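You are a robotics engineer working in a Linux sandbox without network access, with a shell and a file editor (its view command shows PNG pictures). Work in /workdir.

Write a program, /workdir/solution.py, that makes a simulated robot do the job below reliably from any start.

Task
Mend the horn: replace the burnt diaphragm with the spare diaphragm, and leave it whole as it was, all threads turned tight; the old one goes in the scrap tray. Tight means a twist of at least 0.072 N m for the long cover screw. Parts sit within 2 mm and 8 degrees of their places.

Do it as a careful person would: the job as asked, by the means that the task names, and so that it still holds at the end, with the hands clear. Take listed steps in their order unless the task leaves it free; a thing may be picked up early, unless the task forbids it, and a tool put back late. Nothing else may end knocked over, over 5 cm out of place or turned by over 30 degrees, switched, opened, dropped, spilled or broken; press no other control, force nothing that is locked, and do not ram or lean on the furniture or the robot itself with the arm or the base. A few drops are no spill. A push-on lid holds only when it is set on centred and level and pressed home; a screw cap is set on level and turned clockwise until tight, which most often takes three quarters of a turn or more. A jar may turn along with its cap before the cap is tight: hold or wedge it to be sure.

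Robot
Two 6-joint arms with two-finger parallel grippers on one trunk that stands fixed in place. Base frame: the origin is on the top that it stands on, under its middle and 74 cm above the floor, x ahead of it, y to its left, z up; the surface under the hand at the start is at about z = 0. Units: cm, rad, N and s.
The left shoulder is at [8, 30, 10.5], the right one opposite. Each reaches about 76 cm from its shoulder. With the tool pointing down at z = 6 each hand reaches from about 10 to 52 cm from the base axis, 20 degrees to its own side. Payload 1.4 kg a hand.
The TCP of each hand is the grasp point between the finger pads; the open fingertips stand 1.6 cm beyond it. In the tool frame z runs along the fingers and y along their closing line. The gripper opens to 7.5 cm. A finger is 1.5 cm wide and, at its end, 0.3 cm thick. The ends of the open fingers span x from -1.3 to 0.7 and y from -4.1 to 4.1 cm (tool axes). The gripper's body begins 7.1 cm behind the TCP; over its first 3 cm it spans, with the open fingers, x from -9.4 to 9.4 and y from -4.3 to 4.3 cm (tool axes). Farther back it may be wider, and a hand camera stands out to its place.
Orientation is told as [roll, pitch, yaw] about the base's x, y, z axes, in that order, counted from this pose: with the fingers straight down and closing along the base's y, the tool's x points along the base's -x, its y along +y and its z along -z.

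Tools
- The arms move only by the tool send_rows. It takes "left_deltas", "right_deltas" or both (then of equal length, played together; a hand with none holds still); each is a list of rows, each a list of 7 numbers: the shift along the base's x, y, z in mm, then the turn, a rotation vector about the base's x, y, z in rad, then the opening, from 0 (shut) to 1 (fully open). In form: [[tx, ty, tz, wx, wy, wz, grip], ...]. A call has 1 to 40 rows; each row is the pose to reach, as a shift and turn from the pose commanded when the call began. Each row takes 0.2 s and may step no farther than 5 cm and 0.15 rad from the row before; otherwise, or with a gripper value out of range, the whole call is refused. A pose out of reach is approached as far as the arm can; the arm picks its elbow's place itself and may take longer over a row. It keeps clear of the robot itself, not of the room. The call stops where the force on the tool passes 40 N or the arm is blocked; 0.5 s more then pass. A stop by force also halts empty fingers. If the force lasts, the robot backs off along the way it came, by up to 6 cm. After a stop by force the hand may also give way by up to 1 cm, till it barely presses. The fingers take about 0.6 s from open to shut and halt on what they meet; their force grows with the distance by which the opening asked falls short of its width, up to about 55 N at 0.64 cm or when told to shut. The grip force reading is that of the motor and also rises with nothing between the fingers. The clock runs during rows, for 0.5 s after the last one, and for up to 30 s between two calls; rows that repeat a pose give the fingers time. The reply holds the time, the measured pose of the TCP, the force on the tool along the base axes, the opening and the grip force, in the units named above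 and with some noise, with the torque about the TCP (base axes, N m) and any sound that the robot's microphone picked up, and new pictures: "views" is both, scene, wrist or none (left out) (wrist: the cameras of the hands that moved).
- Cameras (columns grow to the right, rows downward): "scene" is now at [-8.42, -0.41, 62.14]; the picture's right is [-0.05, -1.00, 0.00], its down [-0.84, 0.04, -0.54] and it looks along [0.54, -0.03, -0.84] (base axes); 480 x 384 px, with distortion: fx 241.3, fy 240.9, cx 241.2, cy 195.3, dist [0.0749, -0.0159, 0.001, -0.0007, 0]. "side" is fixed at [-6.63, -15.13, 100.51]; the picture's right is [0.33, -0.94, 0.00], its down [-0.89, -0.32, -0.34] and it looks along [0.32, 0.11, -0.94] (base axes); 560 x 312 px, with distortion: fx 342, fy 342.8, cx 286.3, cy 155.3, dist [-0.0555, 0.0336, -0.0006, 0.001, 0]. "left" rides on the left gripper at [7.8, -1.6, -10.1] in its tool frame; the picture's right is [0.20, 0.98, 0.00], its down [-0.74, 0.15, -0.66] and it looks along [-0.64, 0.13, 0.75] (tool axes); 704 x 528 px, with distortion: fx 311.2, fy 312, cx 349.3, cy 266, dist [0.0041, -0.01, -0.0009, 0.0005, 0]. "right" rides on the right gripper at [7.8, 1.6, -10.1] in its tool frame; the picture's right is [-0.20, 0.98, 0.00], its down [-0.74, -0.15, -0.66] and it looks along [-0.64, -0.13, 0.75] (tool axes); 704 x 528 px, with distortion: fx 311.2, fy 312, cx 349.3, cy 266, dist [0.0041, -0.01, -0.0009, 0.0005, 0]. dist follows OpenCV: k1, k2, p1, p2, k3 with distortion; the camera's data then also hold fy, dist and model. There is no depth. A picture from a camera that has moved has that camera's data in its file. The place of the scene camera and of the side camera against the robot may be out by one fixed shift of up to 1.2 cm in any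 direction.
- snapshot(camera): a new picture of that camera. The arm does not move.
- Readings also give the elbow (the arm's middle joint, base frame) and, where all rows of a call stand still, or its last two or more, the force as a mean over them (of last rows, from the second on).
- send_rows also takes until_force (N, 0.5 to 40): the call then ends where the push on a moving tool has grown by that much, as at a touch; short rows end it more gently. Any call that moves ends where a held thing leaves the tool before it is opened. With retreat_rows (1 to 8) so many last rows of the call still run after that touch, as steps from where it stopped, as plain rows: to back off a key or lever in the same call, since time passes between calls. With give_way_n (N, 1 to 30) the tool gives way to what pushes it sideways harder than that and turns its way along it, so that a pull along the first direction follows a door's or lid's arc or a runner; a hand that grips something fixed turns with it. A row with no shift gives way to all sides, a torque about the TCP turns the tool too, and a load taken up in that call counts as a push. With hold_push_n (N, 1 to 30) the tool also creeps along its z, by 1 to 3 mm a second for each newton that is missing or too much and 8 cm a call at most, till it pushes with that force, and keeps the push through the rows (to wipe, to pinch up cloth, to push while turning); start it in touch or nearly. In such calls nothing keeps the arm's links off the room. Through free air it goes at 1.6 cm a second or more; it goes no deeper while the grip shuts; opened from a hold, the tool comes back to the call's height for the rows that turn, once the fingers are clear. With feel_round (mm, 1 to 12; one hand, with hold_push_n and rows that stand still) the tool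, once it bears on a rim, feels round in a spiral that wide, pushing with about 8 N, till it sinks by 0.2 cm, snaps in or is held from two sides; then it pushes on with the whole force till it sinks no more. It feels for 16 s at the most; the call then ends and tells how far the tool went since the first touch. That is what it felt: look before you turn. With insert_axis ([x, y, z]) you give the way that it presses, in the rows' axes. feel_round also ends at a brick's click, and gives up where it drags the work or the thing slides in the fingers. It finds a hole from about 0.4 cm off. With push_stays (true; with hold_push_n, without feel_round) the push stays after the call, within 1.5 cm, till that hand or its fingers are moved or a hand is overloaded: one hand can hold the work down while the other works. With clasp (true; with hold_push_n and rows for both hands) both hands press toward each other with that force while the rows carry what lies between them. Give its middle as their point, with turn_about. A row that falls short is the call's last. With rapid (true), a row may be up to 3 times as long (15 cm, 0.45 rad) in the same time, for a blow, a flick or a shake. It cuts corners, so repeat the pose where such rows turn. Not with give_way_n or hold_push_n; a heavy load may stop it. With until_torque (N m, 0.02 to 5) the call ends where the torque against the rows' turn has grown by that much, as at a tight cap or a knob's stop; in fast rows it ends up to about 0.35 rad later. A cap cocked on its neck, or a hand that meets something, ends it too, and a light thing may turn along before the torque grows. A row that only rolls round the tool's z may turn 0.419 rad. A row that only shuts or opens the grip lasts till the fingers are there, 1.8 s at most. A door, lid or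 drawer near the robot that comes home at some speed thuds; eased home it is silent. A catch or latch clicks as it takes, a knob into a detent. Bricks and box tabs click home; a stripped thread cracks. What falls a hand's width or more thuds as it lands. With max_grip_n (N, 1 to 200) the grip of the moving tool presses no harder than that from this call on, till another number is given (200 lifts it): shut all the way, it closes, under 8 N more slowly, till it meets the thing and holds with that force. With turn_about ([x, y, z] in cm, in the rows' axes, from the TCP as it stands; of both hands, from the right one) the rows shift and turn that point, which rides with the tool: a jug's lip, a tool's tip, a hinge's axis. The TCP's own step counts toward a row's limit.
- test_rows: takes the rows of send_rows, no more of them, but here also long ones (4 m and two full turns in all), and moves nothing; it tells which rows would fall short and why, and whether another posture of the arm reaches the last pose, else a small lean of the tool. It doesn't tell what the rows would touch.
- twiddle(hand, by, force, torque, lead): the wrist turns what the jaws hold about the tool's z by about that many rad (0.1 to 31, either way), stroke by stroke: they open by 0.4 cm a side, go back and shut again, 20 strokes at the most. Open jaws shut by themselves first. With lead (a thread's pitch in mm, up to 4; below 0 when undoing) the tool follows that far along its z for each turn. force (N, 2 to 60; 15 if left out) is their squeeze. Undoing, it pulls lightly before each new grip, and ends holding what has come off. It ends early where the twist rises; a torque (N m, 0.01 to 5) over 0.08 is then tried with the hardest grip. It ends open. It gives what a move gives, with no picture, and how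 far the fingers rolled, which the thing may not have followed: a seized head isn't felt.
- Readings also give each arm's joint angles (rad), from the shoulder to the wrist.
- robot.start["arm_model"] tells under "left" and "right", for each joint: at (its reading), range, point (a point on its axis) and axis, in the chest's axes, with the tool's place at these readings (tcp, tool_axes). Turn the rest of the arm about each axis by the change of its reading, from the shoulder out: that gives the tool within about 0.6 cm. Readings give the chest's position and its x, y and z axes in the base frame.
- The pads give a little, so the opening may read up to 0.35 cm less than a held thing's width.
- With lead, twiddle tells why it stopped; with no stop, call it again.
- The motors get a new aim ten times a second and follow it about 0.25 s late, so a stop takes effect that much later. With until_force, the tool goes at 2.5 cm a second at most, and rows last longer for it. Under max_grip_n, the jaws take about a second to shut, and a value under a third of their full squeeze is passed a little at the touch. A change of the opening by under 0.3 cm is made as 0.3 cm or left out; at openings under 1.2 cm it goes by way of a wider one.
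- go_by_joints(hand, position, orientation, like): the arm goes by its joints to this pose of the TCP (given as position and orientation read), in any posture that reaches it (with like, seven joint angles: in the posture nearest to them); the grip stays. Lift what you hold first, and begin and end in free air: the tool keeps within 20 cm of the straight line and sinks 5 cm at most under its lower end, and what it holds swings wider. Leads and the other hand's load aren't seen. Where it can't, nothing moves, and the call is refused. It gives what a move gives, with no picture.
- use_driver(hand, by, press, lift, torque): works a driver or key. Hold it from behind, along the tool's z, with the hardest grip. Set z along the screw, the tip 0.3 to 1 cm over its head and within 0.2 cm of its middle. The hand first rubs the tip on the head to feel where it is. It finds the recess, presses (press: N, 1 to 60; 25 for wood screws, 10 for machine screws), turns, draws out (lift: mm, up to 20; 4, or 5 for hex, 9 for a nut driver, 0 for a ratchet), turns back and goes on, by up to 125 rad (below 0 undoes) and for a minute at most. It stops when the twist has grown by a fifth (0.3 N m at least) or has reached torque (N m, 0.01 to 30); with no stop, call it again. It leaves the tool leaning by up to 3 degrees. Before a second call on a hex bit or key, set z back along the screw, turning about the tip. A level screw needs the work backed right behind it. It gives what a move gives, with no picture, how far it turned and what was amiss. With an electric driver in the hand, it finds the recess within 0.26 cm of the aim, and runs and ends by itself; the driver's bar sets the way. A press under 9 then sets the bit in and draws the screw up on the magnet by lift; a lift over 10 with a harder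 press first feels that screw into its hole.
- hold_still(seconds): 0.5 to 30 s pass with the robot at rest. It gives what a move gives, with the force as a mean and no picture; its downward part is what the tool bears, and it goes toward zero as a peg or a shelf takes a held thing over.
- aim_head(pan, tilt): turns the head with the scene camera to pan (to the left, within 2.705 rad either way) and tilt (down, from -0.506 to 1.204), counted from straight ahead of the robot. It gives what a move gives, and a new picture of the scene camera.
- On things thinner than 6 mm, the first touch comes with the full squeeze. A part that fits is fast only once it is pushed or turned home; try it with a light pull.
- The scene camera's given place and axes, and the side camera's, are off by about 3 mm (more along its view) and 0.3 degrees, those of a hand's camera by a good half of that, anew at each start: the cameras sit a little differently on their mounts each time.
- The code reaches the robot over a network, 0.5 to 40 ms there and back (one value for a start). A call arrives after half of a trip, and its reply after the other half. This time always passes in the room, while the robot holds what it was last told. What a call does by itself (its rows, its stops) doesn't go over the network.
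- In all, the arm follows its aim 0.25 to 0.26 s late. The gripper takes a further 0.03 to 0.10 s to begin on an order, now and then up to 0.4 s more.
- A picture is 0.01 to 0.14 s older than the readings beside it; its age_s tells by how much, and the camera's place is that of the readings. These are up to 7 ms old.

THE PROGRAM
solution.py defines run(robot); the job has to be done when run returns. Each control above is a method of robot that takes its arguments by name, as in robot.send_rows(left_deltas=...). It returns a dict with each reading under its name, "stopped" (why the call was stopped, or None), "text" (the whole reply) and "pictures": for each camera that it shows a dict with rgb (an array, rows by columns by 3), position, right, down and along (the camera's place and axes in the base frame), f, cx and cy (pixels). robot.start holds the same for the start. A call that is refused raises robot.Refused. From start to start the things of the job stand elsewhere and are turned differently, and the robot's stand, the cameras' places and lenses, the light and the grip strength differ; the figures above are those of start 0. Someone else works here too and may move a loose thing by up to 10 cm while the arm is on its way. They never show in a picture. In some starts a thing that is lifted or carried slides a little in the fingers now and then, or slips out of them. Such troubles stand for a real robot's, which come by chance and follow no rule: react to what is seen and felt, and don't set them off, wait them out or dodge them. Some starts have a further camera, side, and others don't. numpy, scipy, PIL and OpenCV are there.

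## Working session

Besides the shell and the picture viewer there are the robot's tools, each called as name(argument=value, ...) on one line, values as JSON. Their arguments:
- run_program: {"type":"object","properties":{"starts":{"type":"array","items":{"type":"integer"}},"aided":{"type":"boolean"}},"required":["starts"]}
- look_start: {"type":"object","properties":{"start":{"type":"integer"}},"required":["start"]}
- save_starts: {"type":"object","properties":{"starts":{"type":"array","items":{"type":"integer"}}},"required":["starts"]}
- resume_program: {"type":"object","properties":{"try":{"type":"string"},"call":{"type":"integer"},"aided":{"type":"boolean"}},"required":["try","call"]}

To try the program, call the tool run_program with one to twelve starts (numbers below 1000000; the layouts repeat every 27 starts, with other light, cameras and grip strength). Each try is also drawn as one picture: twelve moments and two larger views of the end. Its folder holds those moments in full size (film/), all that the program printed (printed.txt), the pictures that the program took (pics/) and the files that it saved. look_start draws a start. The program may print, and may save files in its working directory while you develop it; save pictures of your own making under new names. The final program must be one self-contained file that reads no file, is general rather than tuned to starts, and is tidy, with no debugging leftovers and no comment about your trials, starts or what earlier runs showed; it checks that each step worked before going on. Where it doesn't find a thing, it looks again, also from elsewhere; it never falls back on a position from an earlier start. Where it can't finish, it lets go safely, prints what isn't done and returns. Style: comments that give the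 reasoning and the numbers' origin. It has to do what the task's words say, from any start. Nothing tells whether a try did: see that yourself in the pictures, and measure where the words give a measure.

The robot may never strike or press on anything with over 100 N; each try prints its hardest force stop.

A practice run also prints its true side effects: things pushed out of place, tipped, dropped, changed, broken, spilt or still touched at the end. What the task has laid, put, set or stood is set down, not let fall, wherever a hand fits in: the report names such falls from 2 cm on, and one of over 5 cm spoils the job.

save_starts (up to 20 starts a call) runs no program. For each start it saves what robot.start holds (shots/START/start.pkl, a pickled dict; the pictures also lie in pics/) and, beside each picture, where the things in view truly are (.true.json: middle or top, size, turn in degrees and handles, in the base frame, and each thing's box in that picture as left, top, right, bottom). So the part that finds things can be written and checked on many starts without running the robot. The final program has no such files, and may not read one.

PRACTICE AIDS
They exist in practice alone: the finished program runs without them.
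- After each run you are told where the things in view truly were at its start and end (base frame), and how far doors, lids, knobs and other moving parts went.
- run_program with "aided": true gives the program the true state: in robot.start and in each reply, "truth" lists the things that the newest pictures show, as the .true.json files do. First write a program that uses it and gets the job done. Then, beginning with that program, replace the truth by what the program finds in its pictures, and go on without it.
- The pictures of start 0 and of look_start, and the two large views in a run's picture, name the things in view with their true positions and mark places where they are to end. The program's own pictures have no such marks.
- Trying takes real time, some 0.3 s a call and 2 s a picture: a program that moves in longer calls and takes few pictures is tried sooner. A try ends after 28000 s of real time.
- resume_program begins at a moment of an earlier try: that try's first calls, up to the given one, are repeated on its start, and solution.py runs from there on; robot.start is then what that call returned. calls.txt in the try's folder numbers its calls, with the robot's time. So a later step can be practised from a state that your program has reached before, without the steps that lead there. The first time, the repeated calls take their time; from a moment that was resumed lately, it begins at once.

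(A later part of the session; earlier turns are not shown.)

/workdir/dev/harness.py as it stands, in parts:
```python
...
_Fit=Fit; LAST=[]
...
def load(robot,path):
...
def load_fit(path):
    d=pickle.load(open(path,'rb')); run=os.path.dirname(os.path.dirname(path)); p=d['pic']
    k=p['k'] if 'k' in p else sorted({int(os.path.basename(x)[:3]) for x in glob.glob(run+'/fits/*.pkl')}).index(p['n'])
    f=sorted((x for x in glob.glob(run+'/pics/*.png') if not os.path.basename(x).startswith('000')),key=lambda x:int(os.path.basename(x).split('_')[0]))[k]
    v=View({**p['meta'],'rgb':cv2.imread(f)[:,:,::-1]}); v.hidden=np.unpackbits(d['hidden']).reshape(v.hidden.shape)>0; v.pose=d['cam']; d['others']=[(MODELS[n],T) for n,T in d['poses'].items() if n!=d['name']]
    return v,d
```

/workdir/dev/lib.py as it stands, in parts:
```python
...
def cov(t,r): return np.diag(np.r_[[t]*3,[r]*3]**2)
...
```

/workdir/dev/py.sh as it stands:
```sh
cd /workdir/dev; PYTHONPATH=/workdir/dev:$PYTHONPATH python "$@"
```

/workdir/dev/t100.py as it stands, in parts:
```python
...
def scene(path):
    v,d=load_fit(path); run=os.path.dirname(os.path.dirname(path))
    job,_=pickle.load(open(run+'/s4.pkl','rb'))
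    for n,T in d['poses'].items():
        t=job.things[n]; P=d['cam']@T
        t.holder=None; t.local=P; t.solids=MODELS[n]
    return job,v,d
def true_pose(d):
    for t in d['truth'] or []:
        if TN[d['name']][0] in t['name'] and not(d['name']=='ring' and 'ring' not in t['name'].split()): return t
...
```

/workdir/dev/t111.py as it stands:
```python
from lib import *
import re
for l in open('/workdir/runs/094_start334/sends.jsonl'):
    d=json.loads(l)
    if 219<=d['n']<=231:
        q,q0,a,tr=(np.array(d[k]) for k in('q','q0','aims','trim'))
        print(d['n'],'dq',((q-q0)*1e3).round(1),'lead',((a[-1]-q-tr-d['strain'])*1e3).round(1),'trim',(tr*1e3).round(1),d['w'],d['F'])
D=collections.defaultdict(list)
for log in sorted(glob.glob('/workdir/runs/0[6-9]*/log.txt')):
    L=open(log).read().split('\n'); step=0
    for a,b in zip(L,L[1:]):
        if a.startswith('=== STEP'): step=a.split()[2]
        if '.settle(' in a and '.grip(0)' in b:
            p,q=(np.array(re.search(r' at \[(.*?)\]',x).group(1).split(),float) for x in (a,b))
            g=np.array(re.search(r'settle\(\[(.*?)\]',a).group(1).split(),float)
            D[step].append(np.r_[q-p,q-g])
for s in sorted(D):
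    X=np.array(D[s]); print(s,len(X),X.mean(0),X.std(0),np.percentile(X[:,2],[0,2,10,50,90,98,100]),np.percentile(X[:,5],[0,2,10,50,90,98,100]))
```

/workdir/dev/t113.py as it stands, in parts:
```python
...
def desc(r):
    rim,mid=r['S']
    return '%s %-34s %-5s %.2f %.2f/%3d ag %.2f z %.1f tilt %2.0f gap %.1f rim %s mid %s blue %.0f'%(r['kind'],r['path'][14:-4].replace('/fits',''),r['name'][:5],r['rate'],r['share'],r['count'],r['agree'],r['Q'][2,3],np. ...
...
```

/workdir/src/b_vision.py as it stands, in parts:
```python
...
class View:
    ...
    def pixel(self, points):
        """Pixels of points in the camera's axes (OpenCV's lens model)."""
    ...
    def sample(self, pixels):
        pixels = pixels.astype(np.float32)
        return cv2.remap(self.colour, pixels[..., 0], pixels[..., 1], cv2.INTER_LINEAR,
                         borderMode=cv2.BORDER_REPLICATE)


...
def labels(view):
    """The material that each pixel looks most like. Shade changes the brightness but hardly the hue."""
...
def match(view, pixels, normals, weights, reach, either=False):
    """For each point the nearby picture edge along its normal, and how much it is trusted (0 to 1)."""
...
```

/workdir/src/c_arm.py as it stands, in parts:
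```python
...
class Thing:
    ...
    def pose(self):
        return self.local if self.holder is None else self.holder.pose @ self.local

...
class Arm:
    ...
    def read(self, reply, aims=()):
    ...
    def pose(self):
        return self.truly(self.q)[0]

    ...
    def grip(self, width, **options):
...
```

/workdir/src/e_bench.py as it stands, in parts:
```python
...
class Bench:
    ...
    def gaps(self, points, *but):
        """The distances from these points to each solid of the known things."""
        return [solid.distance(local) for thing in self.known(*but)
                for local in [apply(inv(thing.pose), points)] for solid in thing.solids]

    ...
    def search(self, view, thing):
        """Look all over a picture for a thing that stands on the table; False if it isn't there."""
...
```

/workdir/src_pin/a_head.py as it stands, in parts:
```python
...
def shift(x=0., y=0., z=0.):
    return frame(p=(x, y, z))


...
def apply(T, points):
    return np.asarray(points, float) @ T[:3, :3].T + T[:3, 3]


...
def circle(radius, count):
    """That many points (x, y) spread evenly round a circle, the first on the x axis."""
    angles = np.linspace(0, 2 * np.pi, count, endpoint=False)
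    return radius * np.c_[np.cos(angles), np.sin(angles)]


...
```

View /workdir/v/a.png

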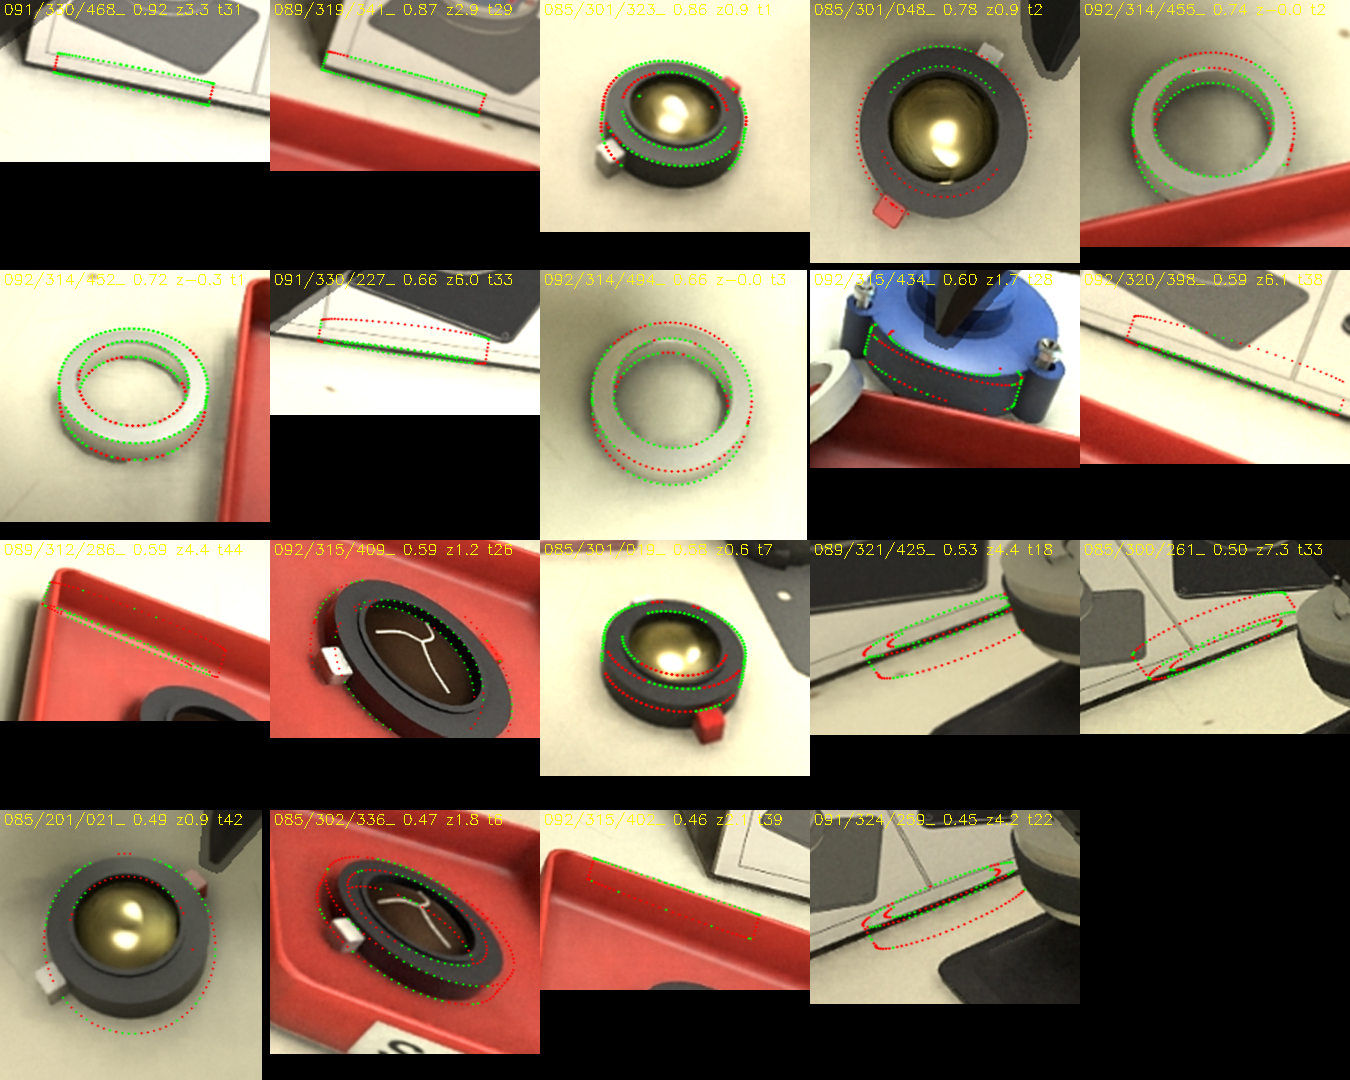

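```bash
cd /workdir && cat > dev/t115.py <<'E'
from harness import *
from t100 import true_pose
from multiprocessing import Pool
import random
def feats(v,T):
    eye=inv(T)[:3,3]; a=np.arctan2(eye[1],eye[0])+np.linspace(-.8,.8,12)
    P=[np.c_[circle(2.4,12),np.ones(12)],np.c_[circle(.9,12),np.ones(12)],np.c_[2.8*np.cos(a),2.8*np.sin(a),.5*np.ones(12)]]
    return np.median(v.sample(v.pixel(apply(T,P))),1),eye[2]/np.linalg.norm(eye)
def one(path):
    d=pickle.load(open(path,'rb')); tr=true_pose(d); P=d['cam']@d['fit']
    if not d['ok'] or not tr or np.linalg.norm(P[:2,3]-tr['centre'][:2])>2 or abs(P[2,3]-tr['centre'][2])>1.6 or d['width']<6.2: return
    try: v,d=load_fit(path)
    except Exception as e: return
    return d['name'],P[2,3]>5,path,*feats(v,d['fit']),d['fit'][2,3]
if __name__=='__main__':
    ps=[p for n in ('ring','burnt','spare') for p in glob.glob('/workdir/runs/0[89]*/fits/*_%s.pkl'%n) if os.path.isdir(os.path.dirname(p)+'/../pics')]
    R=[r for r in Pool(2).map(one,ps) if r]; pickle.dump(R,open('/workdir/v/lk.pkl','wb'))
E
time bash dev/py.sh /workdir/dev/t115.py; cat > dev/t116.py <<'E'
from lib import *
R=pickle.load(open('/workdir/v/lk.pkl','rb')); q=[0,1,5,50,95,99,100]
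for n in ('ring','burnt diaphragm','spare diaphragm'):
  for h in (False,True):
    X=[r for r in R if r[0]==n and r[1]==h]; A=np.array([r[3] for r in X]); print(n,'horn' if h else 'table',len(A),'face',np.percentile([r[4] for r in X],q))
    print('   rim ',np.percentile(A[:,0,0],q).round(),'hue',np.percentile(A[:,0,1]/(A[:,0,0]+15),q))
    print('   wall',np.percentile(A[:,2,0],q).round(),'mid/rim',np.percentile(A[:,1,0]/A[:,0,0],q))
    print('   mid hue',np.percentile(A[:,1,1]/(A[:,1,0]+15),q),'red',np.percentile(A[:,1,2]/(A[:,1,0]+15),q))
E
bash dev/py.sh /workdir/dev/t116.py
```

```text
ring table 281 face [-0.01  0.14  0.41  0.58  0.84  0.97  0.99]
   rim  [ 49.  55.  63. 104. 139. 166. 199.] hue [-0.44 -0.34 -0.25 -0.2  -0.12 -0.06  0.06]
   wall [ 19.  29.  52. 108. 152. 162. 169.] mid/rim [0.16 0.22 0.34 0.8  1.25 1.45 1.57]
   mid hue [-0.61 -0.6  -0.45 -0.19 -0.14 -0.11 -0.04] red [-0.2  -0.04  0.    0.03  0.11  0.91  0.94]
ring horn 220 face [0.4  0.4  0.42 0.5  0.6  0.7  0.71]
   rim  [ 58.  61.  68.  98. 119. 123. 129.] hue [-0.28 -0.28 -0.26 -0.21 -0.17 -0.16 -0.16]
   wall [ 60.  62.  99. 119. 135. 148. 151.] mid/rim [0.08 0.11 0.19 0.29 0.49 0.57 0.61]
   mid hue [-0.42 -0.39 -0.35 -0.19 -0.1  -0.06 -0.04] red [-0.04 -0.03 -0.01  0.03  0.09  0.13  0.15]
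burnt diaphragm table 81 face [0.37 0.41 0.5  0.65 0.86 0.94 0.94]
   rim  [18. 18. 21. 33. 44. 46. 46.] hue [-0.18 -0.17 -0.15 -0.11 -0.06 -0.04 -0.04]
   wall [ 9. 10. 12. 22. 53. 88. 98.] mid/rim [0.34 0.34 0.38 0.63 0.88 0.92 0.96]
   mid hue [-0.5  -0.49 -0.46 -0.38 -0.31 -0.27 -0.27] red [0.16 0.17 0.19 0.27 0.32 0.34 0.34]
burnt diaphragm horn 122 face [0.42 0.42 0.43 0.51 0.59 0.69 0.71]
   rim  [14. 14. 16. 24. 30. 32. 33.] hue [-0.19 -0.18 -0.17 -0.13 -0.09 -0.08 -0.07]
   wall [ 9. 10. 11. 21. 27. 31. 32.] mid/rim [0.46 0.48 0.5  0.62 0.78 0.82 0.83]
   mid hue [-0.48 -0.45 -0.42 -0.36 -0.3  -0.26 -0.23] red [0.15 0.16 0.17 0.23 0.28 0.3  0.31]
spare diaphragm table 472 face [0.3  0.42 0.44 0.75 0.86 0.95 0.99]
   rim  [10. 12. 15. 27. 43. 60. 84.] hue [-0.29 -0.24 -0.18 -0.1  -0.06 -0.04 -0.01]
   wall [ 9. 10. 16. 28. 44. 71. 97.] mid/rim [0.85 1.18 1.99 2.83 3.67 3.9  4.25]
   mid hue [-0.62 -0.56 -0.53 -0.47 -0.39 -0.35 -0.33] red [-0.03  0.03  0.07  0.11  0.16  0.17  0.19]
spare diaphragm horn 76 face [0.43 0.44 0.45 0.53 0.72 0.73 0.73]
   rim  [16. 16. 17. 24. 51. 55. 55.] hue [-0.21 -0.19 -0.18 -0.13 -0.09 -0.08 -0.08]
   wall [ 5.  7. 12. 22. 40. 44. 47.] mid/rim [1.47 1.48 1.69 2.62 3.15 3.26 3.27]
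   mid hue [-0.56 -0.56 -0.55 -0.48 -0.43 -0.42 -0.42] red [0.07 0.07 0.08 0.12 0.16 0.17 0.18]
real	0m18.536s
user	0m25.031s
sys	0m3.986s
```

```bash
cd /workdir && cat > dev/t117.py <<'E'
from t113 import *
from t115 import feats,load_fit
K=pickle.load(open('/workdir/v/lk.pkl','rb'))
def cls(A,t,m=1.1):
    rim,mid,wall=A[:,0]
    return 'ring' if np.sqrt(rim*wall)>t else 'spare' if mid>m*rim else 'burnt'
for t in (46,50,54,58): print(t,sorted(collections.Counter((r[0][:5],cls(r[3],t)) for r in K).items()))
for r in K:
    if cls(r[3],54)!=r[0][:5]: print(r[2][14:],r[3][:,0].round(),'%.2f'%r[4])
for name in ('ring','burnt diaphragm'):
  for k,L in G.items():
    if k[1]!=name: continue
    v,d=load_fit(k[0])
    for r in L:
        A,face=feats(v,r['T']); r['face']=face
        low=apply(r['Q'],np.c_[circle(2.8,12),np.zeros(12)])[:,2].min(); r['low']=low
        flat=r['Q'][2,3]<.55 and r['Q'][2,2]>np.cos(.2)
        r['ok']=cls(A,54)==name[:5] and face>.35 and (flat or r['gap']<.6) and -.7<low<2
    F=[r for r in L if r['kind']=='F' and r['ok'] and r['rate']>.35]
    if F: r=max(F,key=lambda r:r['rate']); print(desc(r)[:105],'face %.2f low %.1f'%(r['face'],r['low']))
    F=[r for r in L if r['kind']=='T']
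    if F and not any(r['ok'] for r in F): r=max(F,key=lambda r:r['rate']); print('LOST',desc(r)[:105],'face %.2f low %.1f'%(r['face'],r['low']))
E
bash dev/py.sh /workdir/dev/t117.py
```

```text
46 [(('burnt', 'burnt'), 198), (('burnt', 'ring'), 5), (('ring', 'burnt'), 3), (('ring', 'ring'), 498), (('spare', 'ring'), 13), (('spare', 'spare'), 535)]
50 [(('burnt', 'burnt'), 199), (('burnt', 'ring'), 4), (('ring', 'burnt'), 6), (('ring', 'ring'), 494), (('ring', 'spare'), 1), (('spare', 'ring'), 9), (('spare', 'spare'), 539)]
54 [(('burnt', 'burnt'), 200), (('burnt', 'ring'), 3), (('ring', 'burnt'), 10), (('ring', 'ring'), 489), (('ring', 'spare'), 2), (('spare', 'ring'), 8), (('spare', 'spare'), 540)]
58 [(('burnt', 'burnt'), 201), (('burnt', 'ring'), 2), (('ring', 'burnt'), 15), (('ring', 'ring'), 484), (('ring', 'spare'), 2), (('spare', 'ring'), 7), (('spare', 'spare'), 541)]
091_start332/fits/298_ring.pkl [79. 35. 32.] 0.76
092_start312/fits/430_ring.pkl [59. 57. 44.] 0.82
089_start312/fits/321_ring.pkl [49. 59. 45.] 0.82
089_start311/fits/297_ring.pkl [56. 62. 49.] 0.82
091_start333/fits/273_ring.pkl [91. 24. 29.] 0.81
091_start333/fits/272_ring.pkl [92. 24. 28.] 0.81
092_start318/fits/220_ring.pkl [71. 52. 30.] 0.97
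092_start318/fits/229_ring.pkl [68. 52. 40.] 0.99
092_start318/fits/237_ring.pkl [63. 54. 20.] 0.91
092_start318/fits/202_ring.pkl [66. 56. 34.] 0.99
092_start318/fits/211_ring.pkl [65. 54. 36.] 0.98
092_start318/fits/188_ring.pkl [79. 49. 19.] 0.88
092_start315/fits/336_burnt.pkl [40. 28. 75.] 0.77
092_start315/fits/338_burnt.pkl [41. 27. 86.] 0.72
092_start315/fits/340_burnt.pkl [44. 28. 98.] 0.66
091_start328/fits/026_spare.pkl [73. 74. 86.] 0.96
091_start328/fits/018_spare.pkl [71. 97. 46.] 0.68
091_start328/fits/030_spare.pkl [57. 49. 64.] 0.93
091_start328/fits/028_spare.pkl [59. 58. 64.] 0.94
085_start301/fits/029_spare.pkl [59. 64. 90.] 0.98
085_start301/fits/031_spare.pkl [61. 67. 86.] 0.98
085_start301/fits/027_spare.pkl [72. 87. 97.] 0.99
085_start301/fits/048_spare.pkl [59. 73. 88.] 0.98
F 089_start314/051_spare             ring  0.37 0.43/ 59 ag 1.00 z 0.9 tilt 28 gap -0.5 rim [21. 25. 37.] face 0.56 low -0.4
F 089_start319/047_spare             ring  0.37 0.41/ 63 ag 1.00 z 0.2 tilt 15 gap -0.1 rim [28. 32. 36.] face 0.48 low -0.5
F 085_start201/021_spare             ring  0.35 0.42/ 58 ag 1.00 z 0.8 tilt 28 gap -0.3 rim [14. 40. 55.] face 0.57 low -0.5
F 089_start312/058_spare             ring  0.45 0.45/ 69 ag 1.00 z 1.4 tilt 49 gap -0.3 rim [30. 35. 48.] face 0.92 low -0.6
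F 085_start306/049_spare             ring  0.41 0.41/ 71 ag 1.00 z 1.1 tilt 23 gap 0.0 rim [28. 32. 36.]  face 0.98 low 0.0
F 085_start303/021_spare             ring  0.45 0.45/ 89 ag 1.00 z 1.1 tilt 15 gap -0.3 rim [26. 30. 34.] face 0.88 low 0.4
F 085_start300/020_spare             ring  0.59 0.59/ 79 ag 1.00 z 0.4 tilt 14 gap -0.2 rim [19. 24. 40.] face 0.97 low -0.3
F 085_start301/019_spare             ring  0.60 0.60/ 70 ag 1.00 z 0.4 tilt 21 gap -0.2 rim [33. 50. 57.] face 0.39 low -0.6
F 085_start301/051_spare             ring  0.43 0.43/ 69 ag 1.00 z 1.3 tilt 23 gap -0.0 rim [27. 28. 34.] face 0.98 low 0.2
F 085_start307/017_spare             ring  0.43 0.43/ 71 ag 1.00 z 1.2 tilt 34 gap -0.6 rim [27. 32. 36.] face 0.91 low -0.3
F 089_start319/017_spare             ring  0.54 0.57/ 66 ag 1.00 z 0.6 tilt 28 gap -0.1 rim [32. 37. 39.] face 0.99 low -0.7
F 085_start303/266_spare             ring  0.40 0.40/ 87 ag 1.00 z 2.3 tilt 27 gap 0.6 rim [17. 21. 26.]  face 0.36 low 1.0
F 089_start321/077_spare             ring  0.41 0.44/ 65 ag 1.00 z 1.0 tilt 29 gap 0.2 rim [23. 25. 32.]  face 0.99 low -0.3
F 085_start306/268_spare             ring  0.39 0.39/ 70 ag 1.00 z 1.4 tilt 28 gap -0.2 rim [29. 33. 46.] face 0.52 low 0.1
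F 085_start301/323_spare             ring  0.61 0.61/ 80 ag 1.00 z 0.7 tilt 22 gap -0.5 rim [30. 58. 74.] face 0.40 low -0.4
F 085_start306/017_spare             ring  0.56 0.56/ 87 ag 1.00 z 1.0 tilt 23 gap -0.1 rim [28. 32. 35.] face 0.97 low -0.0
F 089_start320/051_spare             ring  0.38 0.38/ 81 ag 1.00 z 1.4 tilt 26 gap -0.1 rim [35. 37. 44.] face 0.38 low 0.2
F 085_start304/295_spare             ring  0.36 0.36/ 79 ag 1.00 z 2.3 tilt 21 gap 0.6 rim [13. 22. 34.]  face 0.45 low 1.3
F 085_start300/261_spare             ring  0.35 0.35/ 75 ag 1.00 z 1.5 tilt 22 gap 0.0 rim [24. 29. 37.]  face 0.51 low 0.5
F 089_start312/286_spare             ring  0.37 0.39/ 67 ag 1.00 z 1.3 tilt 32 gap -0.3 rim [37. 48. 53.] face 0.95 low -0.2
F 085_start301/048_spare             ring  0.78 0.78/101 ag 1.00 z 0.9 tilt  2 gap -0.1 rim [41. 45. 60.] face 0.98 low 0.8
F 092_start315/402_ring              ring  0.45 0.47/ 67 ag 1.00 z 1.3 tilt 25 gap -0.2 rim [31. 59. 62.] face 0.96 low 0.1
F 092_start333/259_ring              ring  0.39 0.39/ 70 ag 1.00 z 1.0 tilt 20 gap -0.1 rim [47. 56. 74.] face 0.46 low 0.1
F 092_start314/455_ring              ring  0.74 0.74/131 ag 1.00 z -0.0 tilt  2 gap 0.7 rim [116. 120. 12 face 0.84 low -0.1
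F 091_start330/468_ring              ring  0.52 0.52/ 77 ag 1.00 z 1.3 tilt 27 gap -0.1 rim [32. 62. 67.] face 0.96 low 0.1
F 092_start314/494_ring              ring  0.66 0.66/143 ag 1.00 z -0.0 tilt  3 gap 4.1 rim [116. 121. 13 face 0.86 low -0.2
F 092_start314/452_ring              ring  0.72 0.72/161 ag 1.00 z -0.3 tilt  1 gap 0.9 rim [163. 167. 17 face 0.75 low -0.4
LOST T 092_start315/436_ring              ring  0.66 0.66/ 97 ag 1.00 z 2.0 tilt 48 gap 0.3 rim [73. 77. 92.]  face 0.10 low -0.0
F 092_start315/409_ring              ring  0.59 0.59/ 71 ag 1.00 z 1.2 tilt 26 gap -0.2 rim [37. 59. 62.] face 0.96 low 0.0
LOST T 092_start318/386_ring              ring  0.47 0.47/103 ag 1.00 z 0.3 tilt  3 gap 4.4 rim [48. 52. 56.]  face 0.85 low 0.2
F 092_start314/384_ring              ring  0.43 0.44/ 69 ag 1.00 z 1.1 tilt 27 gap -0.6 rim [12. 25. 45.] face 0.47 low -0.2
F 085_start206/225_scrap             ring  0.40 0.40/ 82 ag 1.00 z 2.3 tilt 32 gap 0.2 rim [42. 50. 65.]  face 0.61 low 0.9
F 089_start315/268_scrap             ring  0.38 0.38/ 79 ag 1.00 z 2.6 tilt 21 gap 0.4 rim [132. 160. 167 face 0.38 low 1.6
F 085_start302/336_cover             ring  0.43 0.43/ 71 ag 1.00 z 1.2 tilt 26 gap -0.1 rim [46. 51. 68.] face 0.85 low -0.1
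F 092_start312/493_burnt             burnt 0.50 0.78/ 45 ag 1.00 z 0.1 tilt 11 gap -0.8 rim [ 6.  9. 34.] face 0.41 low -0.4
F 092_start312/463_burnt             burnt 0.37 0.72/ 39 ag 0.92 z 1.1 tilt 37 gap -1.3 rim [11. 12. 14.] face 0.37 low -0.6
F 092_start312/381_burnt             burnt 0.37 0.64/ 45 ag 0.89 z 0.1 tilt  8 gap -0.2 rim [19. 35. 40.] face 0.54 low -0.3
F 092_start320/317_burnt             burnt 0.40 0.72/ 39 ag 0.99 z 0.7 tilt 11 gap -0.9 rim [13. 24. 37.] face 0.39 low 0.1
F 092_start314/457_burnt             burnt 0.43 0.59/ 78 ag 0.74 z 0.6 tilt  1 gap 0.2 rim [27. 29. 37.]  face 0.82 low 0.5
```

```bash
cd /workdir && cat > dev/t118.py <<'E'
from t113 import *
from t100 import scene
for name in ('ring','burnt diaphragm'):
  for k,L in G.items():
    if k[1]!=name: continue
    job,v,d=scene(k[0]); thing=job.things[name]; lab=labels(v)
    for n in ('ring','burnt diaphragm'):
        if n not in d['poses']: job.things[n].holder=None; job.things[n].local=job.horn.pose@shift(z=PARTS[n].seat)
    for r in L:
        eye=inv(r['T'])[:3,3]; r['face']=eye[2]/np.linalg.norm(eye)
        body=apply(r['Q'],np.c_[circle(2.4,12),np.full(12,.45)]); r['low']=body[:,2].min(); r['in']=np.min(job.gaps(body,thing))
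        rim,mid=r['S']; r['red']=np.median(abs(rim[:,2])/(rim[:,0]+15))
pickle.dump(dict(G),open('/workdir/v/fp2.pkl','wb'))
E
bash dev/py.sh /workdir/dev/t118.py; cat > dev/t119.py <<'E'
from t113 import desc,pickle,np
G=pickle.load(open('/workdir/v/fp2.pkl','rb'))
def D(r): return desc(r)[:112].replace('_start','/')+' face %.2f low %.1f in %.1f red %.2f'%(r['face'],r['low'],r['in'],r['red'])
for name in ('ring','burnt diaphragm'):
  for k,L in G.items():
    if k[1]!=name: continue
    for r in L:
        rim,mid=r['S']; flat=r['Q'][2,3]<.55 and r['Q'][2,2]>np.cos(.2); r['flat']=flat
        grey=rim[:,0]-abs(rim[:,2])
        kind='spare' if np.median(mid[:,0])>1.4*np.median(rim[:,0]) else 'ring' if np.percentile(grey,25)>45 else 'burnt'
        r['ok']=kind==name[:5] and r['face']>.35 and r['in']>0 and (flat or r['in']<1 and r['low']<2.5 and r['rate']>.45)
    F=[r for r in L if r['kind']=='F' and r['ok'] and r['rate']>.35]
    if F: print(D(max(F,key=lambda r:r['rate'])))
    F=[r for r in L if r['kind']=='T']
    if F and not any(r['ok'] for r in F): print('LOST',D(max(F,key=lambda r:r['rate'])))
    elif F and not max(F,key=lambda r:r['rate'])['flat']: print('  kept',D(max(F,key=lambda r:r['rate']*r['ok'])))
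E
bash dev/py.sh /workdir/dev/t119.py | tr -s ' '
```

```text
F 085/301/019_spare ring 0.77 0.77/143 ag 1.00 z 1.1 tilt 1 gap -0.1 rim [57. 58. 64.] mid [8 face 0.67 low 1.5 in 0.2 red 0.02
F 085/301/323_spare ring 0.86 0.86/148 ag 1.00 z 0.9 tilt 1 gap -0.2 rim [71. 78. 88.] mid [1 face 0.67 low 1.4 in 0.1 red 0.02
 kept T 091/332/274_ring ring 0.79 0.79/168 ag 1.00 z 0.9 tilt 18 gap 0.2 rim [63. 65. 67.] mid [26 face 0.86 low 0.6 in 0.3 red 0.05
 kept T 092/317/224_ring ring 0.82 0.82/163 ag 1.00 z 1.0 tilt 20 gap 0.0 rim [50. 56. 62.] mid [25 face 0.77 low 0.5 in 0.1 red 0.04
 kept T 092/318/229_ring ring 0.68 0.68/134 ag 1.00 z 1.4 tilt 11 gap 0.1 rim [48. 54. 61.] mid [56 face 0.90 low 1.4 in 0.3 red 0.02
F 092/314/455_ring ring 0.74 0.74/131 ag 1.00 z -0.0 tilt 2 gap 0.7 rim [116. 120. 129.] mid face 0.84 low 0.4 in 1.1 red 0.04
 kept T 091/333/272_ring ring 0.55 0.55/110 ag 1.00 z 0.3 tilt 21 gap -0.2 rim [74. 82. 86.] mid [2 face 0.63 low -0.1 in 0.0 red 0.03
F 092/314/494_ring ring 0.66 0.66/143 ag 1.00 z -0.0 tilt 3 gap 4.1 rim [116. 121. 137.] mid face 0.86 low 0.3 in 4.5 red 0.02
F 092/314/452_ring ring 0.72 0.72/161 ag 1.00 z -0.3 tilt 1 gap 0.9 rim [163. 167. 171.] mid face 0.75 low 0.1 in 1.2 red 0.01
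LOST T 092/315/436_ring ring 0.66 0.66/ 97 ag 1.00 z 2.0 tilt 48 gap 0.3 rim [73. 77. 92.] mid [95 face 0.10 low 0.6 in 0.6 red 0.06
LOST T 092/318/202_ring ring 0.54 0.54/ 85 ag 1.00 z 1.4 tilt 29 gap -0.2 rim [49. 56. 70.] mid [5 face 0.98 low 0.6 in -0.4 red 0.02
 kept T 092/310/199_ring ring 0.85 0.85/189 ag 1.00 z 1.2 tilt 19 gap 0.5 rim [69. 72. 84.] mid [49 face 0.60 low 0.9 in 0.8 red 0.00
LOST T 092/318/220_ring ring 0.51 0.51/ 87 ag 1.00 z 1.4 tilt 30 gap -0.2 rim [48. 57. 69.] mid [5 face 0.96 low 0.6 in -0.4 red 0.03
 kept T 092/315/263_ring ring 0.96 0.96/208 ag 1.00 z 1.4 tilt 36 gap 0.1 rim [ 96. 102. 112.] mid face 0.64 low 0.4 in 0.2 red 0.03
 kept T 092/310/197_ring ring 0.86 0.86/192 ag 1.00 z 1.2 tilt 19 gap 0.5 rim [71. 74. 81.] mid [56 face 0.63 low 0.8 in 0.7 red 0.00
 kept T 092/315/265_ring ring 0.54 0.54/ 87 ag 1.00 z 1.4 tilt 29 gap -0.1 rim [100. 108. 121.] mid face 0.45 low 0.6 in 0.0 red 0.02
 kept T 092/318/188_ring ring 0.57 0.57/110 ag 1.00 z 1.7 tilt 18 gap 0.0 rim [23. 53. 72.] mid [55 face 0.93 low 1.4 in 0.2 red 0.02
 kept T 092/318/248_ring ring 0.58 0.58/119 ag 1.00 z 1.5 tilt 15 gap 0.2 rim [50. 55. 70.] mid [58 face 0.93 low 1.3 in 0.3 red 0.02
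LOST T 092/315/434_ring ring 0.92 0.92/189 ag 1.00 z 1.8 tilt 46 gap 0.3 rim [ 89. 147. 168.] mid face 0.30 low 0.5 in 0.4 red 0.02
 kept T 091/333/273_ring ring 0.79 0.79/176 ag 1.00 z 0.9 tilt 21 gap 0.2 rim [83. 84. 88.] mid [30 face 0.66 low 0.5 in 0.5 red 0.04
LOST T 089/312/286_spare burnt 0.30 0.65/ 53 ag 0.60 z 0.6 tilt 5 gap -0.0 rim [58. 65. 66.] mid [4 face 0.70 low 0.8 in 0.4 red 0.01
 kept T 092/320/317_burnt burnt 0.48 0.78/113 ag 0.62 z 1.0 tilt 21 gap 0.1 rim [16. 17. 18.] mid [11 face 0.63 low 0.5 in 0.7 red 0.02
 kept T 091/330/373_burnt burnt 0.67 0.92/123 ag 0.73 z 0.7 tilt 0 gap -0.2 rim [33. 37. 47.] mid [2 face 0.82 low 1.1 in 0.2 red 0.01
 kept T 092/319/341_burnt burnt 0.47 0.65/ 90 ag 0.72 z 1.2 tilt 3 gap -0.2 rim [26. 28. 31.] mid [2 face 0.79 low 1.6 in 0.2 red 0.01
 kept T 092/314/253_burnt burnt 0.51 0.68/102 ag 0.74 z 0.7 tilt 2 gap -0.3 rim [25. 27. 33.] mid [1 face 0.75 low 1.0 in 0.1 red 0.01
 kept T 091/330/370_burnt burnt 0.72 0.78/ 76 ag 0.91 z 0.6 tilt 1 gap -0.3 rim [32. 38. 44.] mid [3 face 0.38 low 1.0 in 0.2 red 0.02
 kept T 092/317/346_burnt burnt 0.50 0.88/ 58 ag 0.69 z 1.0 tilt 0 gap -0.1 rim [20. 31. 37.] mid [3 face 0.43 low 1.5 in 0.2 red 0.14
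 kept T 092/317/348_burnt burnt 0.66 0.89/ 83 ag 0.74 z 1.3 tilt 1 gap -0.1 rim [31. 33. 35.] mid [2 face 0.65 low 1.7 in 0.2 red 0.06
F 092/314/457_burnt burnt 0.43 0.57/ 77 ag 0.74 z 0.5 tilt 1 gap 0.2 rim [27. 29. 37.] mid [15 face 0.82 low 1.0 in 0.6 red 0.03
```

```bash
cd /workdir && cat > dev/t119.py <<'E'
from t113 import desc,pickle,np
G=pickle.load(open('/workdir/v/fp2.pkl','rb'))
def D(r): return desc(r)[:112].replace('_start','/')+' face %.2f low %.1f in %.1f red %.2f'%(r['face'],r['low'],r['in'],r['red'])
def test(rule,show=False):
 fp=lost=0
 for name in ('ring','burnt diaphragm'):
  for k,L in G.items():
    if k[1]!=name or '092_start314' in k[0]: continue
    for r in L:
        rim,mid=r['S']; flat=r['Q'][2,3]<.55 and r['Q'][2,2]>np.cos(.2); r['flat']=flat
        grey=rim[:,0]-abs(rim[:,2])
        kind='spare' if np.median(mid[:,0])>1.4*np.median(rim[:,0]) else 'ring' if np.percentile(grey,25)>45 else 'burnt'
        r['ok']=kind==name[:5] and eval(rule,{**r,'inn':r['in']})
    F=[r for r in L if r['kind']=='F' and r['ok'] and r['rate']>.35]
    if F:
        fp+=1
        if show: print('  ',D(max(F,key=lambda r:r['rate'])))
    F=[r for r in L if r['kind']=='T']
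    if F and not any(r['ok'] for r in F): lost+=1
 print(rule,fp,lost)
test('True');test('face>.28');test('face>.28 and (flat or rate>.45)',True);test('face>.28 and (flat or rate>.45 and -.2<inn<1)');test('face>.28 and (flat or -.2<inn<1 and low<2.5)',True);test('face>.28 and (flat or share>.5 and inn<1)',True)
E
bash dev/py.sh /workdir/dev/t119.py | tr -s ' '
```

```text
True 38 1
face>.28 19 2
 F 085/201/021_spare ring 0.49 0.54/ 63 ag 1.00 z 0.9 tilt 42 gap -0.0 rim [53. 57. 65.] mid [6 face 0.98 low -0.4 in -0.3 red 0.01
 F 085/301/019_spare ring 0.77 0.77/143 ag 1.00 z 1.1 tilt 1 gap -0.1 rim [57. 58. 64.] mid [8 face 0.67 low 1.5 in 0.2 red 0.02
 F 085/301/323_spare ring 0.86 0.86/148 ag 1.00 z 0.9 tilt 1 gap -0.2 rim [71. 78. 88.] mid [1 face 0.67 low 1.4 in 0.1 red 0.02
 F 085/301/048_spare ring 0.52 0.52/ 74 ag 1.00 z 1.2 tilt 29 gap -0.2 rim [42. 46. 62.] mid [8 face 0.95 low 0.5 in -0.5 red 0.02
 F 085/301/048_spare burnt 0.81 0.99/ 82 ag 0.82 z 0.0 tilt 1 gap -0.2 rim [41. 45. 59.] mid [6 face 0.98 low 0.5 in -0.5 red 0.02
 F 092/312/493_burnt burnt 0.50 0.78/ 45 ag 1.00 z 0.1 tilt 11 gap -0.8 rim [ 6. 9. 34.] mid [3 face 0.41 low 0.1 in -0.7 red 0.05
 F 092/312/381_burnt burnt 0.37 0.64/ 45 ag 0.89 z 0.1 tilt 8 gap -0.2 rim [19. 35. 40.] mid [2 face 0.54 low 0.2 in -0.1 red 0.05
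face>.28 and (flat or rate>.45) 7 2
face>.28 and (flat or rate>.45 and -.2<inn<1) 5 4
 F 085/201/021_spare ring 0.42 0.42/ 74 ag 1.00 z 1.3 tilt 0 gap -0.0 rim [55. 58. 61.] mid [7 face 0.85 low 1.7 in 0.3 red 0.01
 F 085/301/019_spare ring 0.77 0.77/143 ag 1.00 z 1.1 tilt 1 gap -0.1 rim [57. 58. 64.] mid [8 face 0.67 low 1.5 in 0.2 red 0.02
 F 085/301/323_spare ring 0.86 0.86/148 ag 1.00 z 0.9 tilt 1 gap -0.2 rim [71. 78. 88.] mid [1 face 0.67 low 1.4 in 0.1 red 0.02
 F 089/315/268_scrap ring 0.38 0.38/ 79 ag 1.00 z 2.6 tilt 21 gap 0.4 rim [132. 160. 167.] mid face 0.38 low 2.2 in 0.3 red 0.03
 F 085/301/048_spare burnt 0.81 0.99/ 82 ag 0.82 z 0.0 tilt 1 gap -0.2 rim [41. 45. 59.] mid [6 face 0.98 low 0.5 in -0.5 red 0.02
 F 092/312/493_burnt burnt 0.50 0.78/ 45 ag 1.00 z 0.1 tilt 11 gap -0.8 rim [ 6. 9. 34.] mid [3 face 0.41 low 0.1 in -0.7 red 0.05
 F 092/312/381_burnt burnt 0.37 0.64/ 45 ag 0.89 z 0.1 tilt 8 gap -0.2 rim [19. 35. 40.] mid [2 face 0.54 low 0.2 in -0.1 red 0.05
face>.28 and (flat or -.2<inn<1 and low<2.5) 7 2
 F 085/201/021_spare ring 0.49 0.54/ 63 ag 1.00 z 0.9 tilt 42 gap -0.0 rim [53. 57. 65.] mid [6 face 0.98 low -0.4 in -0.3 red 0.01
 F 085/301/019_spare ring 0.77 0.77/143 ag 1.00 z 1.1 tilt 1 gap -0.1 rim [57. 58. 64.] mid [8 face 0.67 low 1.5 in 0.2 red 0.02
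 F 085/301/323_spare ring 0.86 0.86/148 ag 1.00 z 0.9 tilt 1 gap -0.2 rim [71. 78. 88.] mid [1 face 0.67 low 1.4 in 0.1 red 0.02
 F 085/301/048_spare ring 0.52 0.52/ 74 ag 1.00 z 1.2 tilt 29 gap -0.2 rim [42. 46. 62.] mid [8 face 0.95 low 0.5 in -0.5 red 0.02
 F 085/303/266_spare burnt 0.41 0.62/ 47 ag 1.00 z 1.5 tilt 17 gap -0.4 rim [14. 16. 34.] mid [3 face 0.33 low 1.2 in -0.3 red 0.02
 F 085/301/048_spare burnt 0.81 0.99/ 82 ag 0.82 z 0.0 tilt 1 gap -0.2 rim [41. 45. 59.] mid [6 face 0.98 low 0.5 in -0.5 red 0.02
 F 092/312/493_burnt burnt 0.50 0.78/ 45 ag 1.00 z 0.1 tilt 11 gap -0.8 rim [ 6. 9. 34.] mid [3 face 0.41 low 0.1 in -0.7 red 0.05
 F 092/312/463_burnt burnt 0.37 0.72/ 39 ag 0.92 z 1.1 tilt 37 gap -1.3 rim [11. 12. 14.] mid [1 face 0.37 low 0.0 in -0.7 red 0.04
 F 092/312/381_burnt burnt 0.37 0.64/ 45 ag 0.89 z 0.1 tilt 8 gap -0.2 rim [19. 35. 40.] mid [2 face 0.54 low 0.2 in -0.1 red 0.05
 F 092/320/317_burnt burnt 0.40 0.72/ 39 ag 0.99 z 0.7 tilt 11 gap -0.9 rim [13. 24. 37.] mid [3 face 0.39 low 0.7 in -0.7 red 0.03
 F 092/312/425_burnt burnt 0.37 0.54/ 60 ag 0.80 z 0.4 tilt 18 gap -0.5 rim [12. 18. 23.] mid [3 face 0.60 low 0.1 in -0.3 red 0.04
face>.28 and (flat or share>.5 and inn<1) 11 2
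```

```bash
cd /workdir && for f in $(grep -l "slipped" runs/0[5-8]*/log.txt); do grep -q "^\[plan\]" $f || { echo $f; grep -B4 -A2 "slipped" $f | cut -c1-150 | head -8; }; done 2>/dev/null | head -70
```

```text
runs/054_start8/log.txt
 > seat(spare diaphragm) #287 t455
  > line_up(spare diaphragm) #287 t455
   !! STOPPED 288 send_rows stopped in row 19 (left hand): the held thing left the tool; the commanded pose is now the measured one
   ## 288 stopped in row 19 (left hand): the held thing left the tool; the commanded pose is now the measured one
the spare diaphragm slipped out of the left hand; looking for it
> recover(spare diaphragm) #288 t461
 = left.grip(7.50) None at [32.1  -9.23 15.78] w 7.51 F [0.7, -0.2, -0.1] calls 1
runs/055_start8/log.txt
 > seat(spare diaphragm) #286 t454
  > line_up(spare diaphragm) #286 t454
   !! STOPPED 287 send_rows stopped in row 19 (left hand): the held thing left the tool; the commanded pose is now the measured one
   ## 287 stopped in row 19 (left hand): the held thing left the tool; the commanded pose is now the measured one
the spare diaphragm slipped out of the left hand; looking for it
> recover(spare diaphragm) #287 t460
 = left.grip(7.50) None at [32.27 -9.38 16.  ] w 7.48 F [0.0, -1.3, 1.1] calls 1
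--
runs/056_start8/log.txt
[drop] ring [32.67 -9.97 14.15]
   = left.grip(7.50) None at [32.45 -9.59 16.68] w 7.51 F [1.8, -1.9, 0.7] calls 1
   ## 332 taken
[fell] {'centre': [32.7, -9.8, 9.5], 'yaw': -90.0, 'tilt': 0}
the ring slipped out of the left hand; looking for it
> recover(ring) #332 t530
 = left.grip(7.50) None at [32.51 -9.68 16.75] w 7.51 F [0.0, 0.2, -1.0] calls 1
--
runs/057_start24/log.txt
 < pick True
 > set_down(left, [33.64 41.69  0.  ]) #241 t363
   !! STOPPED 242 send_rows stopped in row 5 (left hand): the held thing left the tool; the commanded pose is now the measured one
   ## 242 stopped in row 5 (left hand): the held thing left the tool; the commanded pose is now the measured one
the ring slipped out of the left hand; looking for it
> recover(ring) #242 t366
 = left.grip(7.50) None at [ 32.73 -12.71  19.75] w 7.45 F [-0.2, 1.8, -0.5] calls 1
--
runs/057_start25/log.txt
 > seat(ring) #303 t537
  > line_up(ring) #303 t537
   !! STOPPED 304 send_rows stopped in row 16 (left hand): the held thing left the tool; the commanded pose is now the measured one
   ## 304 stopped in row 16 (left hand): the held thing left the tool; the commanded pose is now the measured one
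the ring slipped out of the left hand; looking for it
> recover(ring) #304 t541
 = left.grip(7.50) None at [37.66 -9.09 16.58] w 7.46 F [-1.7, 0.7, -2.1] calls 1
--
runs/062_start7/log.txt
 < pick True
 > set_down(left, [35.84 46.29  0.  ]) #177 t293
   !! STOPPED 178 send_rows stopped in row 28 (left hand): the held thing left the tool; the commanded pose is now the measured one
   ## 178 stopped in row 28 (left hand): the held thing left the tool; the commanded pose is now the measured one
the ring slipped out of the left hand; looking for it
> recover(ring) #178 t300
 = left.grip(7.50) None at [39.67 43.35  7.88] w 7.50 F [1.3, 0.0, 0.5] calls 1
runs/064_start56/log.txt
 > set_down(left, [31.48 35.17  0.  ]) #191 t321
   !! STOPPED 192 send_rows stopped in row 11 (left hand): the held thing left the tool; the commanded pose is now the measured one
   ## 192 heard: thud
   ## 192 stopped in row 11 (left hand): the held thing left the tool; the commanded pose is now the measured one
the cover slipped out of the left hand; looking for it
> recover(cover) #192 t325
 = left.grip(7.50) None at [42.44 11.47 17.18] w 7.49 F [-1.0, 0.6, -0.5] calls 1
runs/064_start72/log.txt
  = left.settle([32.15 -3.93 11.1 ], (0.15,0.15,0.10), 0.03) True at [32.13 -3.99 11.1 ] w 7.47 F [-1.3, 2.3, -1.2] calls 2
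  = left.grip(0) None at [32.12 -4.04 11.15] w 5.42 F [0.8, -0.5, -1.0] calls 3
   !! STOPPED 277 send_rows stopped in row 7 (left hand): the held thing left the tool; the commanded pose is now the measured one
   ## 277 stopped in row 7 (left hand): the held thing left the tool; the commanded pose is now the measured one
the ring slipped out of the left hand; looking for it
> recover(ring) #277 t394
 = left.grip(7.50) None at [32.04 -3.98 13.57] w 7.50 F [-1.1, 0.1, -0.2] calls 1
--
runs/071_start101/log.txt
```

```bash
cd /workdir && sed -i 's/; step=0$/; step="0"/' dev/t111.py && bash dev/py.sh /workdir/dev/t111.py | grep -v dq | tr -s ' '; cat > dev/t120.py <<'E'
from harness import *
import harness,re
rows=[]
for log in sorted(glob.glob('/workdir/runs/0[6-9]*/log.txt')):
    m=re.search(r'=== STEP 5 .*?(=== STEP|\Z)',open(log).read(),re.S)
    if not m: continue
    T=m.group(0).split('\n'); k=next((i for i,l in enumerate(T) if 'left.grip(0)' in l),None)
    if k is None: continue
    post=[l for l in T[k:] if re.match(r'\s*[.X]. \d+ l horn',l)]
    if not post: continue
    n=int(re.search(r'(\d+) l horn',post[0]).group(1)); f=os.path.dirname(log)+'/fits/%03d_horn.pkl'%n
    try: v,d=load_fit(f)
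    except Exception: continue
    if d['width']>6: continue
    P=d['poses']; o=[(HORN,d['fit']),(RING,P['ring'])]
    a,b=(harness._Fit(v,BURNT,T,cov(.1,.02),o) for T in (P['ring']@shift(z=PLATE-9),d['fit']@shift(z=PLATE)))
    rows.append((a.share-b.share,log.split('/')[-2],a.share,a.count,b.share,b.count))
rows.sort(reverse=True); print(len(rows))
for r in rows[:6]: print('%.2f %s hanging %.2f/%d lying %.2f/%d'%r)
print(np.percentile([r[2] for r in rows],[0,50,90,98,100]),np.percentile([r[4] for r in rows],[0,2,10,50,100]))
E
bash dev/py.sh /workdir/dev/t120.py
```

```text
0 364 [ 0.01 -0.04 0.04 0.02 -0.04 0.04] [0.04 0.05 0.05 0.06 0.08 0.07] [-0.13 -0.05 0. 0.04 0.1 0.19 0.29] [-0.16 -0.08 -0.03 0.03 0.12 0.22 0.3 ]
1 78 [-0.01 0. -0. -0.01 0. -0. ] [0.07 0.08 0.09 0.09 0.08 0.11] [-0.44 -0.3 -0.06 0.01 0.05 0.13 0.22] [-0.44 -0.33 -0.09 -0.01 0.1 0.22 0.28]
13 4 [ 0.03 -0.01 0.04 0. 0.01 0.05] [0.08 0.04 0.03 0.07 0.09 0.05] [0.02 0.02 0.02 0.03 0.07 0.09 0.09] [-0.02 -0.02 -0.01 0.05 0.1 0.11 0.11]
2 88 [ 0.01 -0.02 0.02 0.02 -0.01 -0.01] [0.02 0.05 0.05 0.05 0.06 0.11] [-0.13 -0.08 -0.04 0.01 0.07 0.15 0.15] [-0.29 -0.26 -0.13 -0.02 0.14 0.19 0.24]
4 103 [-0.01 -0.02 0.02 -0.02 -0.01 0.01] [0.05 0.05 0.04 0.06 0.07 0.05] [-0.1 -0.08 -0.03 0.03 0.07 0.09 0.11] [-0.16 -0.07 -0.03 0. 0.08 0.11 0.15]
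5 99 [ 0.01 -0.01 0.02 0.01 -0.01 0.03] [0.04 0.04 0.06 0.06 0.08 0.08] [-0.24 -0.13 -0.04 0.02 0.07 0.13 0.26] [-0.21 -0.12 -0.07 0.03 0.12 0.14 0.26]
6 86 [-0.01 -0.01 0.01 -0.02 -0. 0.01] [0.04 0.04 0.06 0.06 0.07 0.08] [-0.2 -0.16 -0.06 0.01 0.06 0.11 0.15] [-0.17 -0.14 -0.09 0.02 0.1 0.15 0.26]
7 97 [ 0.01 -0.02 0.02 0.01 -0.02 0.02] [0.05 0.06 0.05 0.08 0.09 0.07] [-0.18 -0.07 -0.03 0.02 0.07 0.14 0.15] [-0.2 -0.1 -0.06 0.03 0.1 0.16 0.19]
8 94 [ 0.02 -0.02 0.03 0.03 -0.02 0.03] [0.05 0.05 0.05 0.08 0.08 0.07] [-0.1 -0.07 -0.02 0.02 0.08 0.15 0.23] [-0.19 -0.09 -0.06 0.03 0.12 0.19 0.22]
9 99 [ 0.01 -0.01 0.02 0.01 -0.01 0.01] [0.06 0.03 0.09 0.09 0.06 0.1 ] [-0.4 -0.25 -0.01 0.03 0.08 0.11 0.52] [-0.38 -0.31 -0.04 0.01 0.09 0.19 0.52]
straighten 7 [-0.02 -0.01 0.02 -0.05 -0. 0.02] [0.07 0.03 0.03 0.05 0.05 0.05] [-0.04 -0.04 -0.02 0.03 0.04 0.04 0.04] [-0.02 -0.02 -0.01 0. 0.08 0.12 0.13]
55
0.86 094_start334 hanging 0.95/83 lying 0.09/8
-0.19 092_start319 hanging 0.57/43 lying 0.76/52
-0.28 089_start317 hanging 0.51/45 lying 0.79/56
-0.30 092_start311 hanging 0.48/42 lying 0.78/64
-0.31 094_start336 hanging 0.40/21 lying 0.71/61
-0.32 085_start303 hanging 0.46/23 lying 0.78/56
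[0.11 0.27 0.44 0.57 0.95] [0.09 0.64 0.69 0.77 0.89]
```

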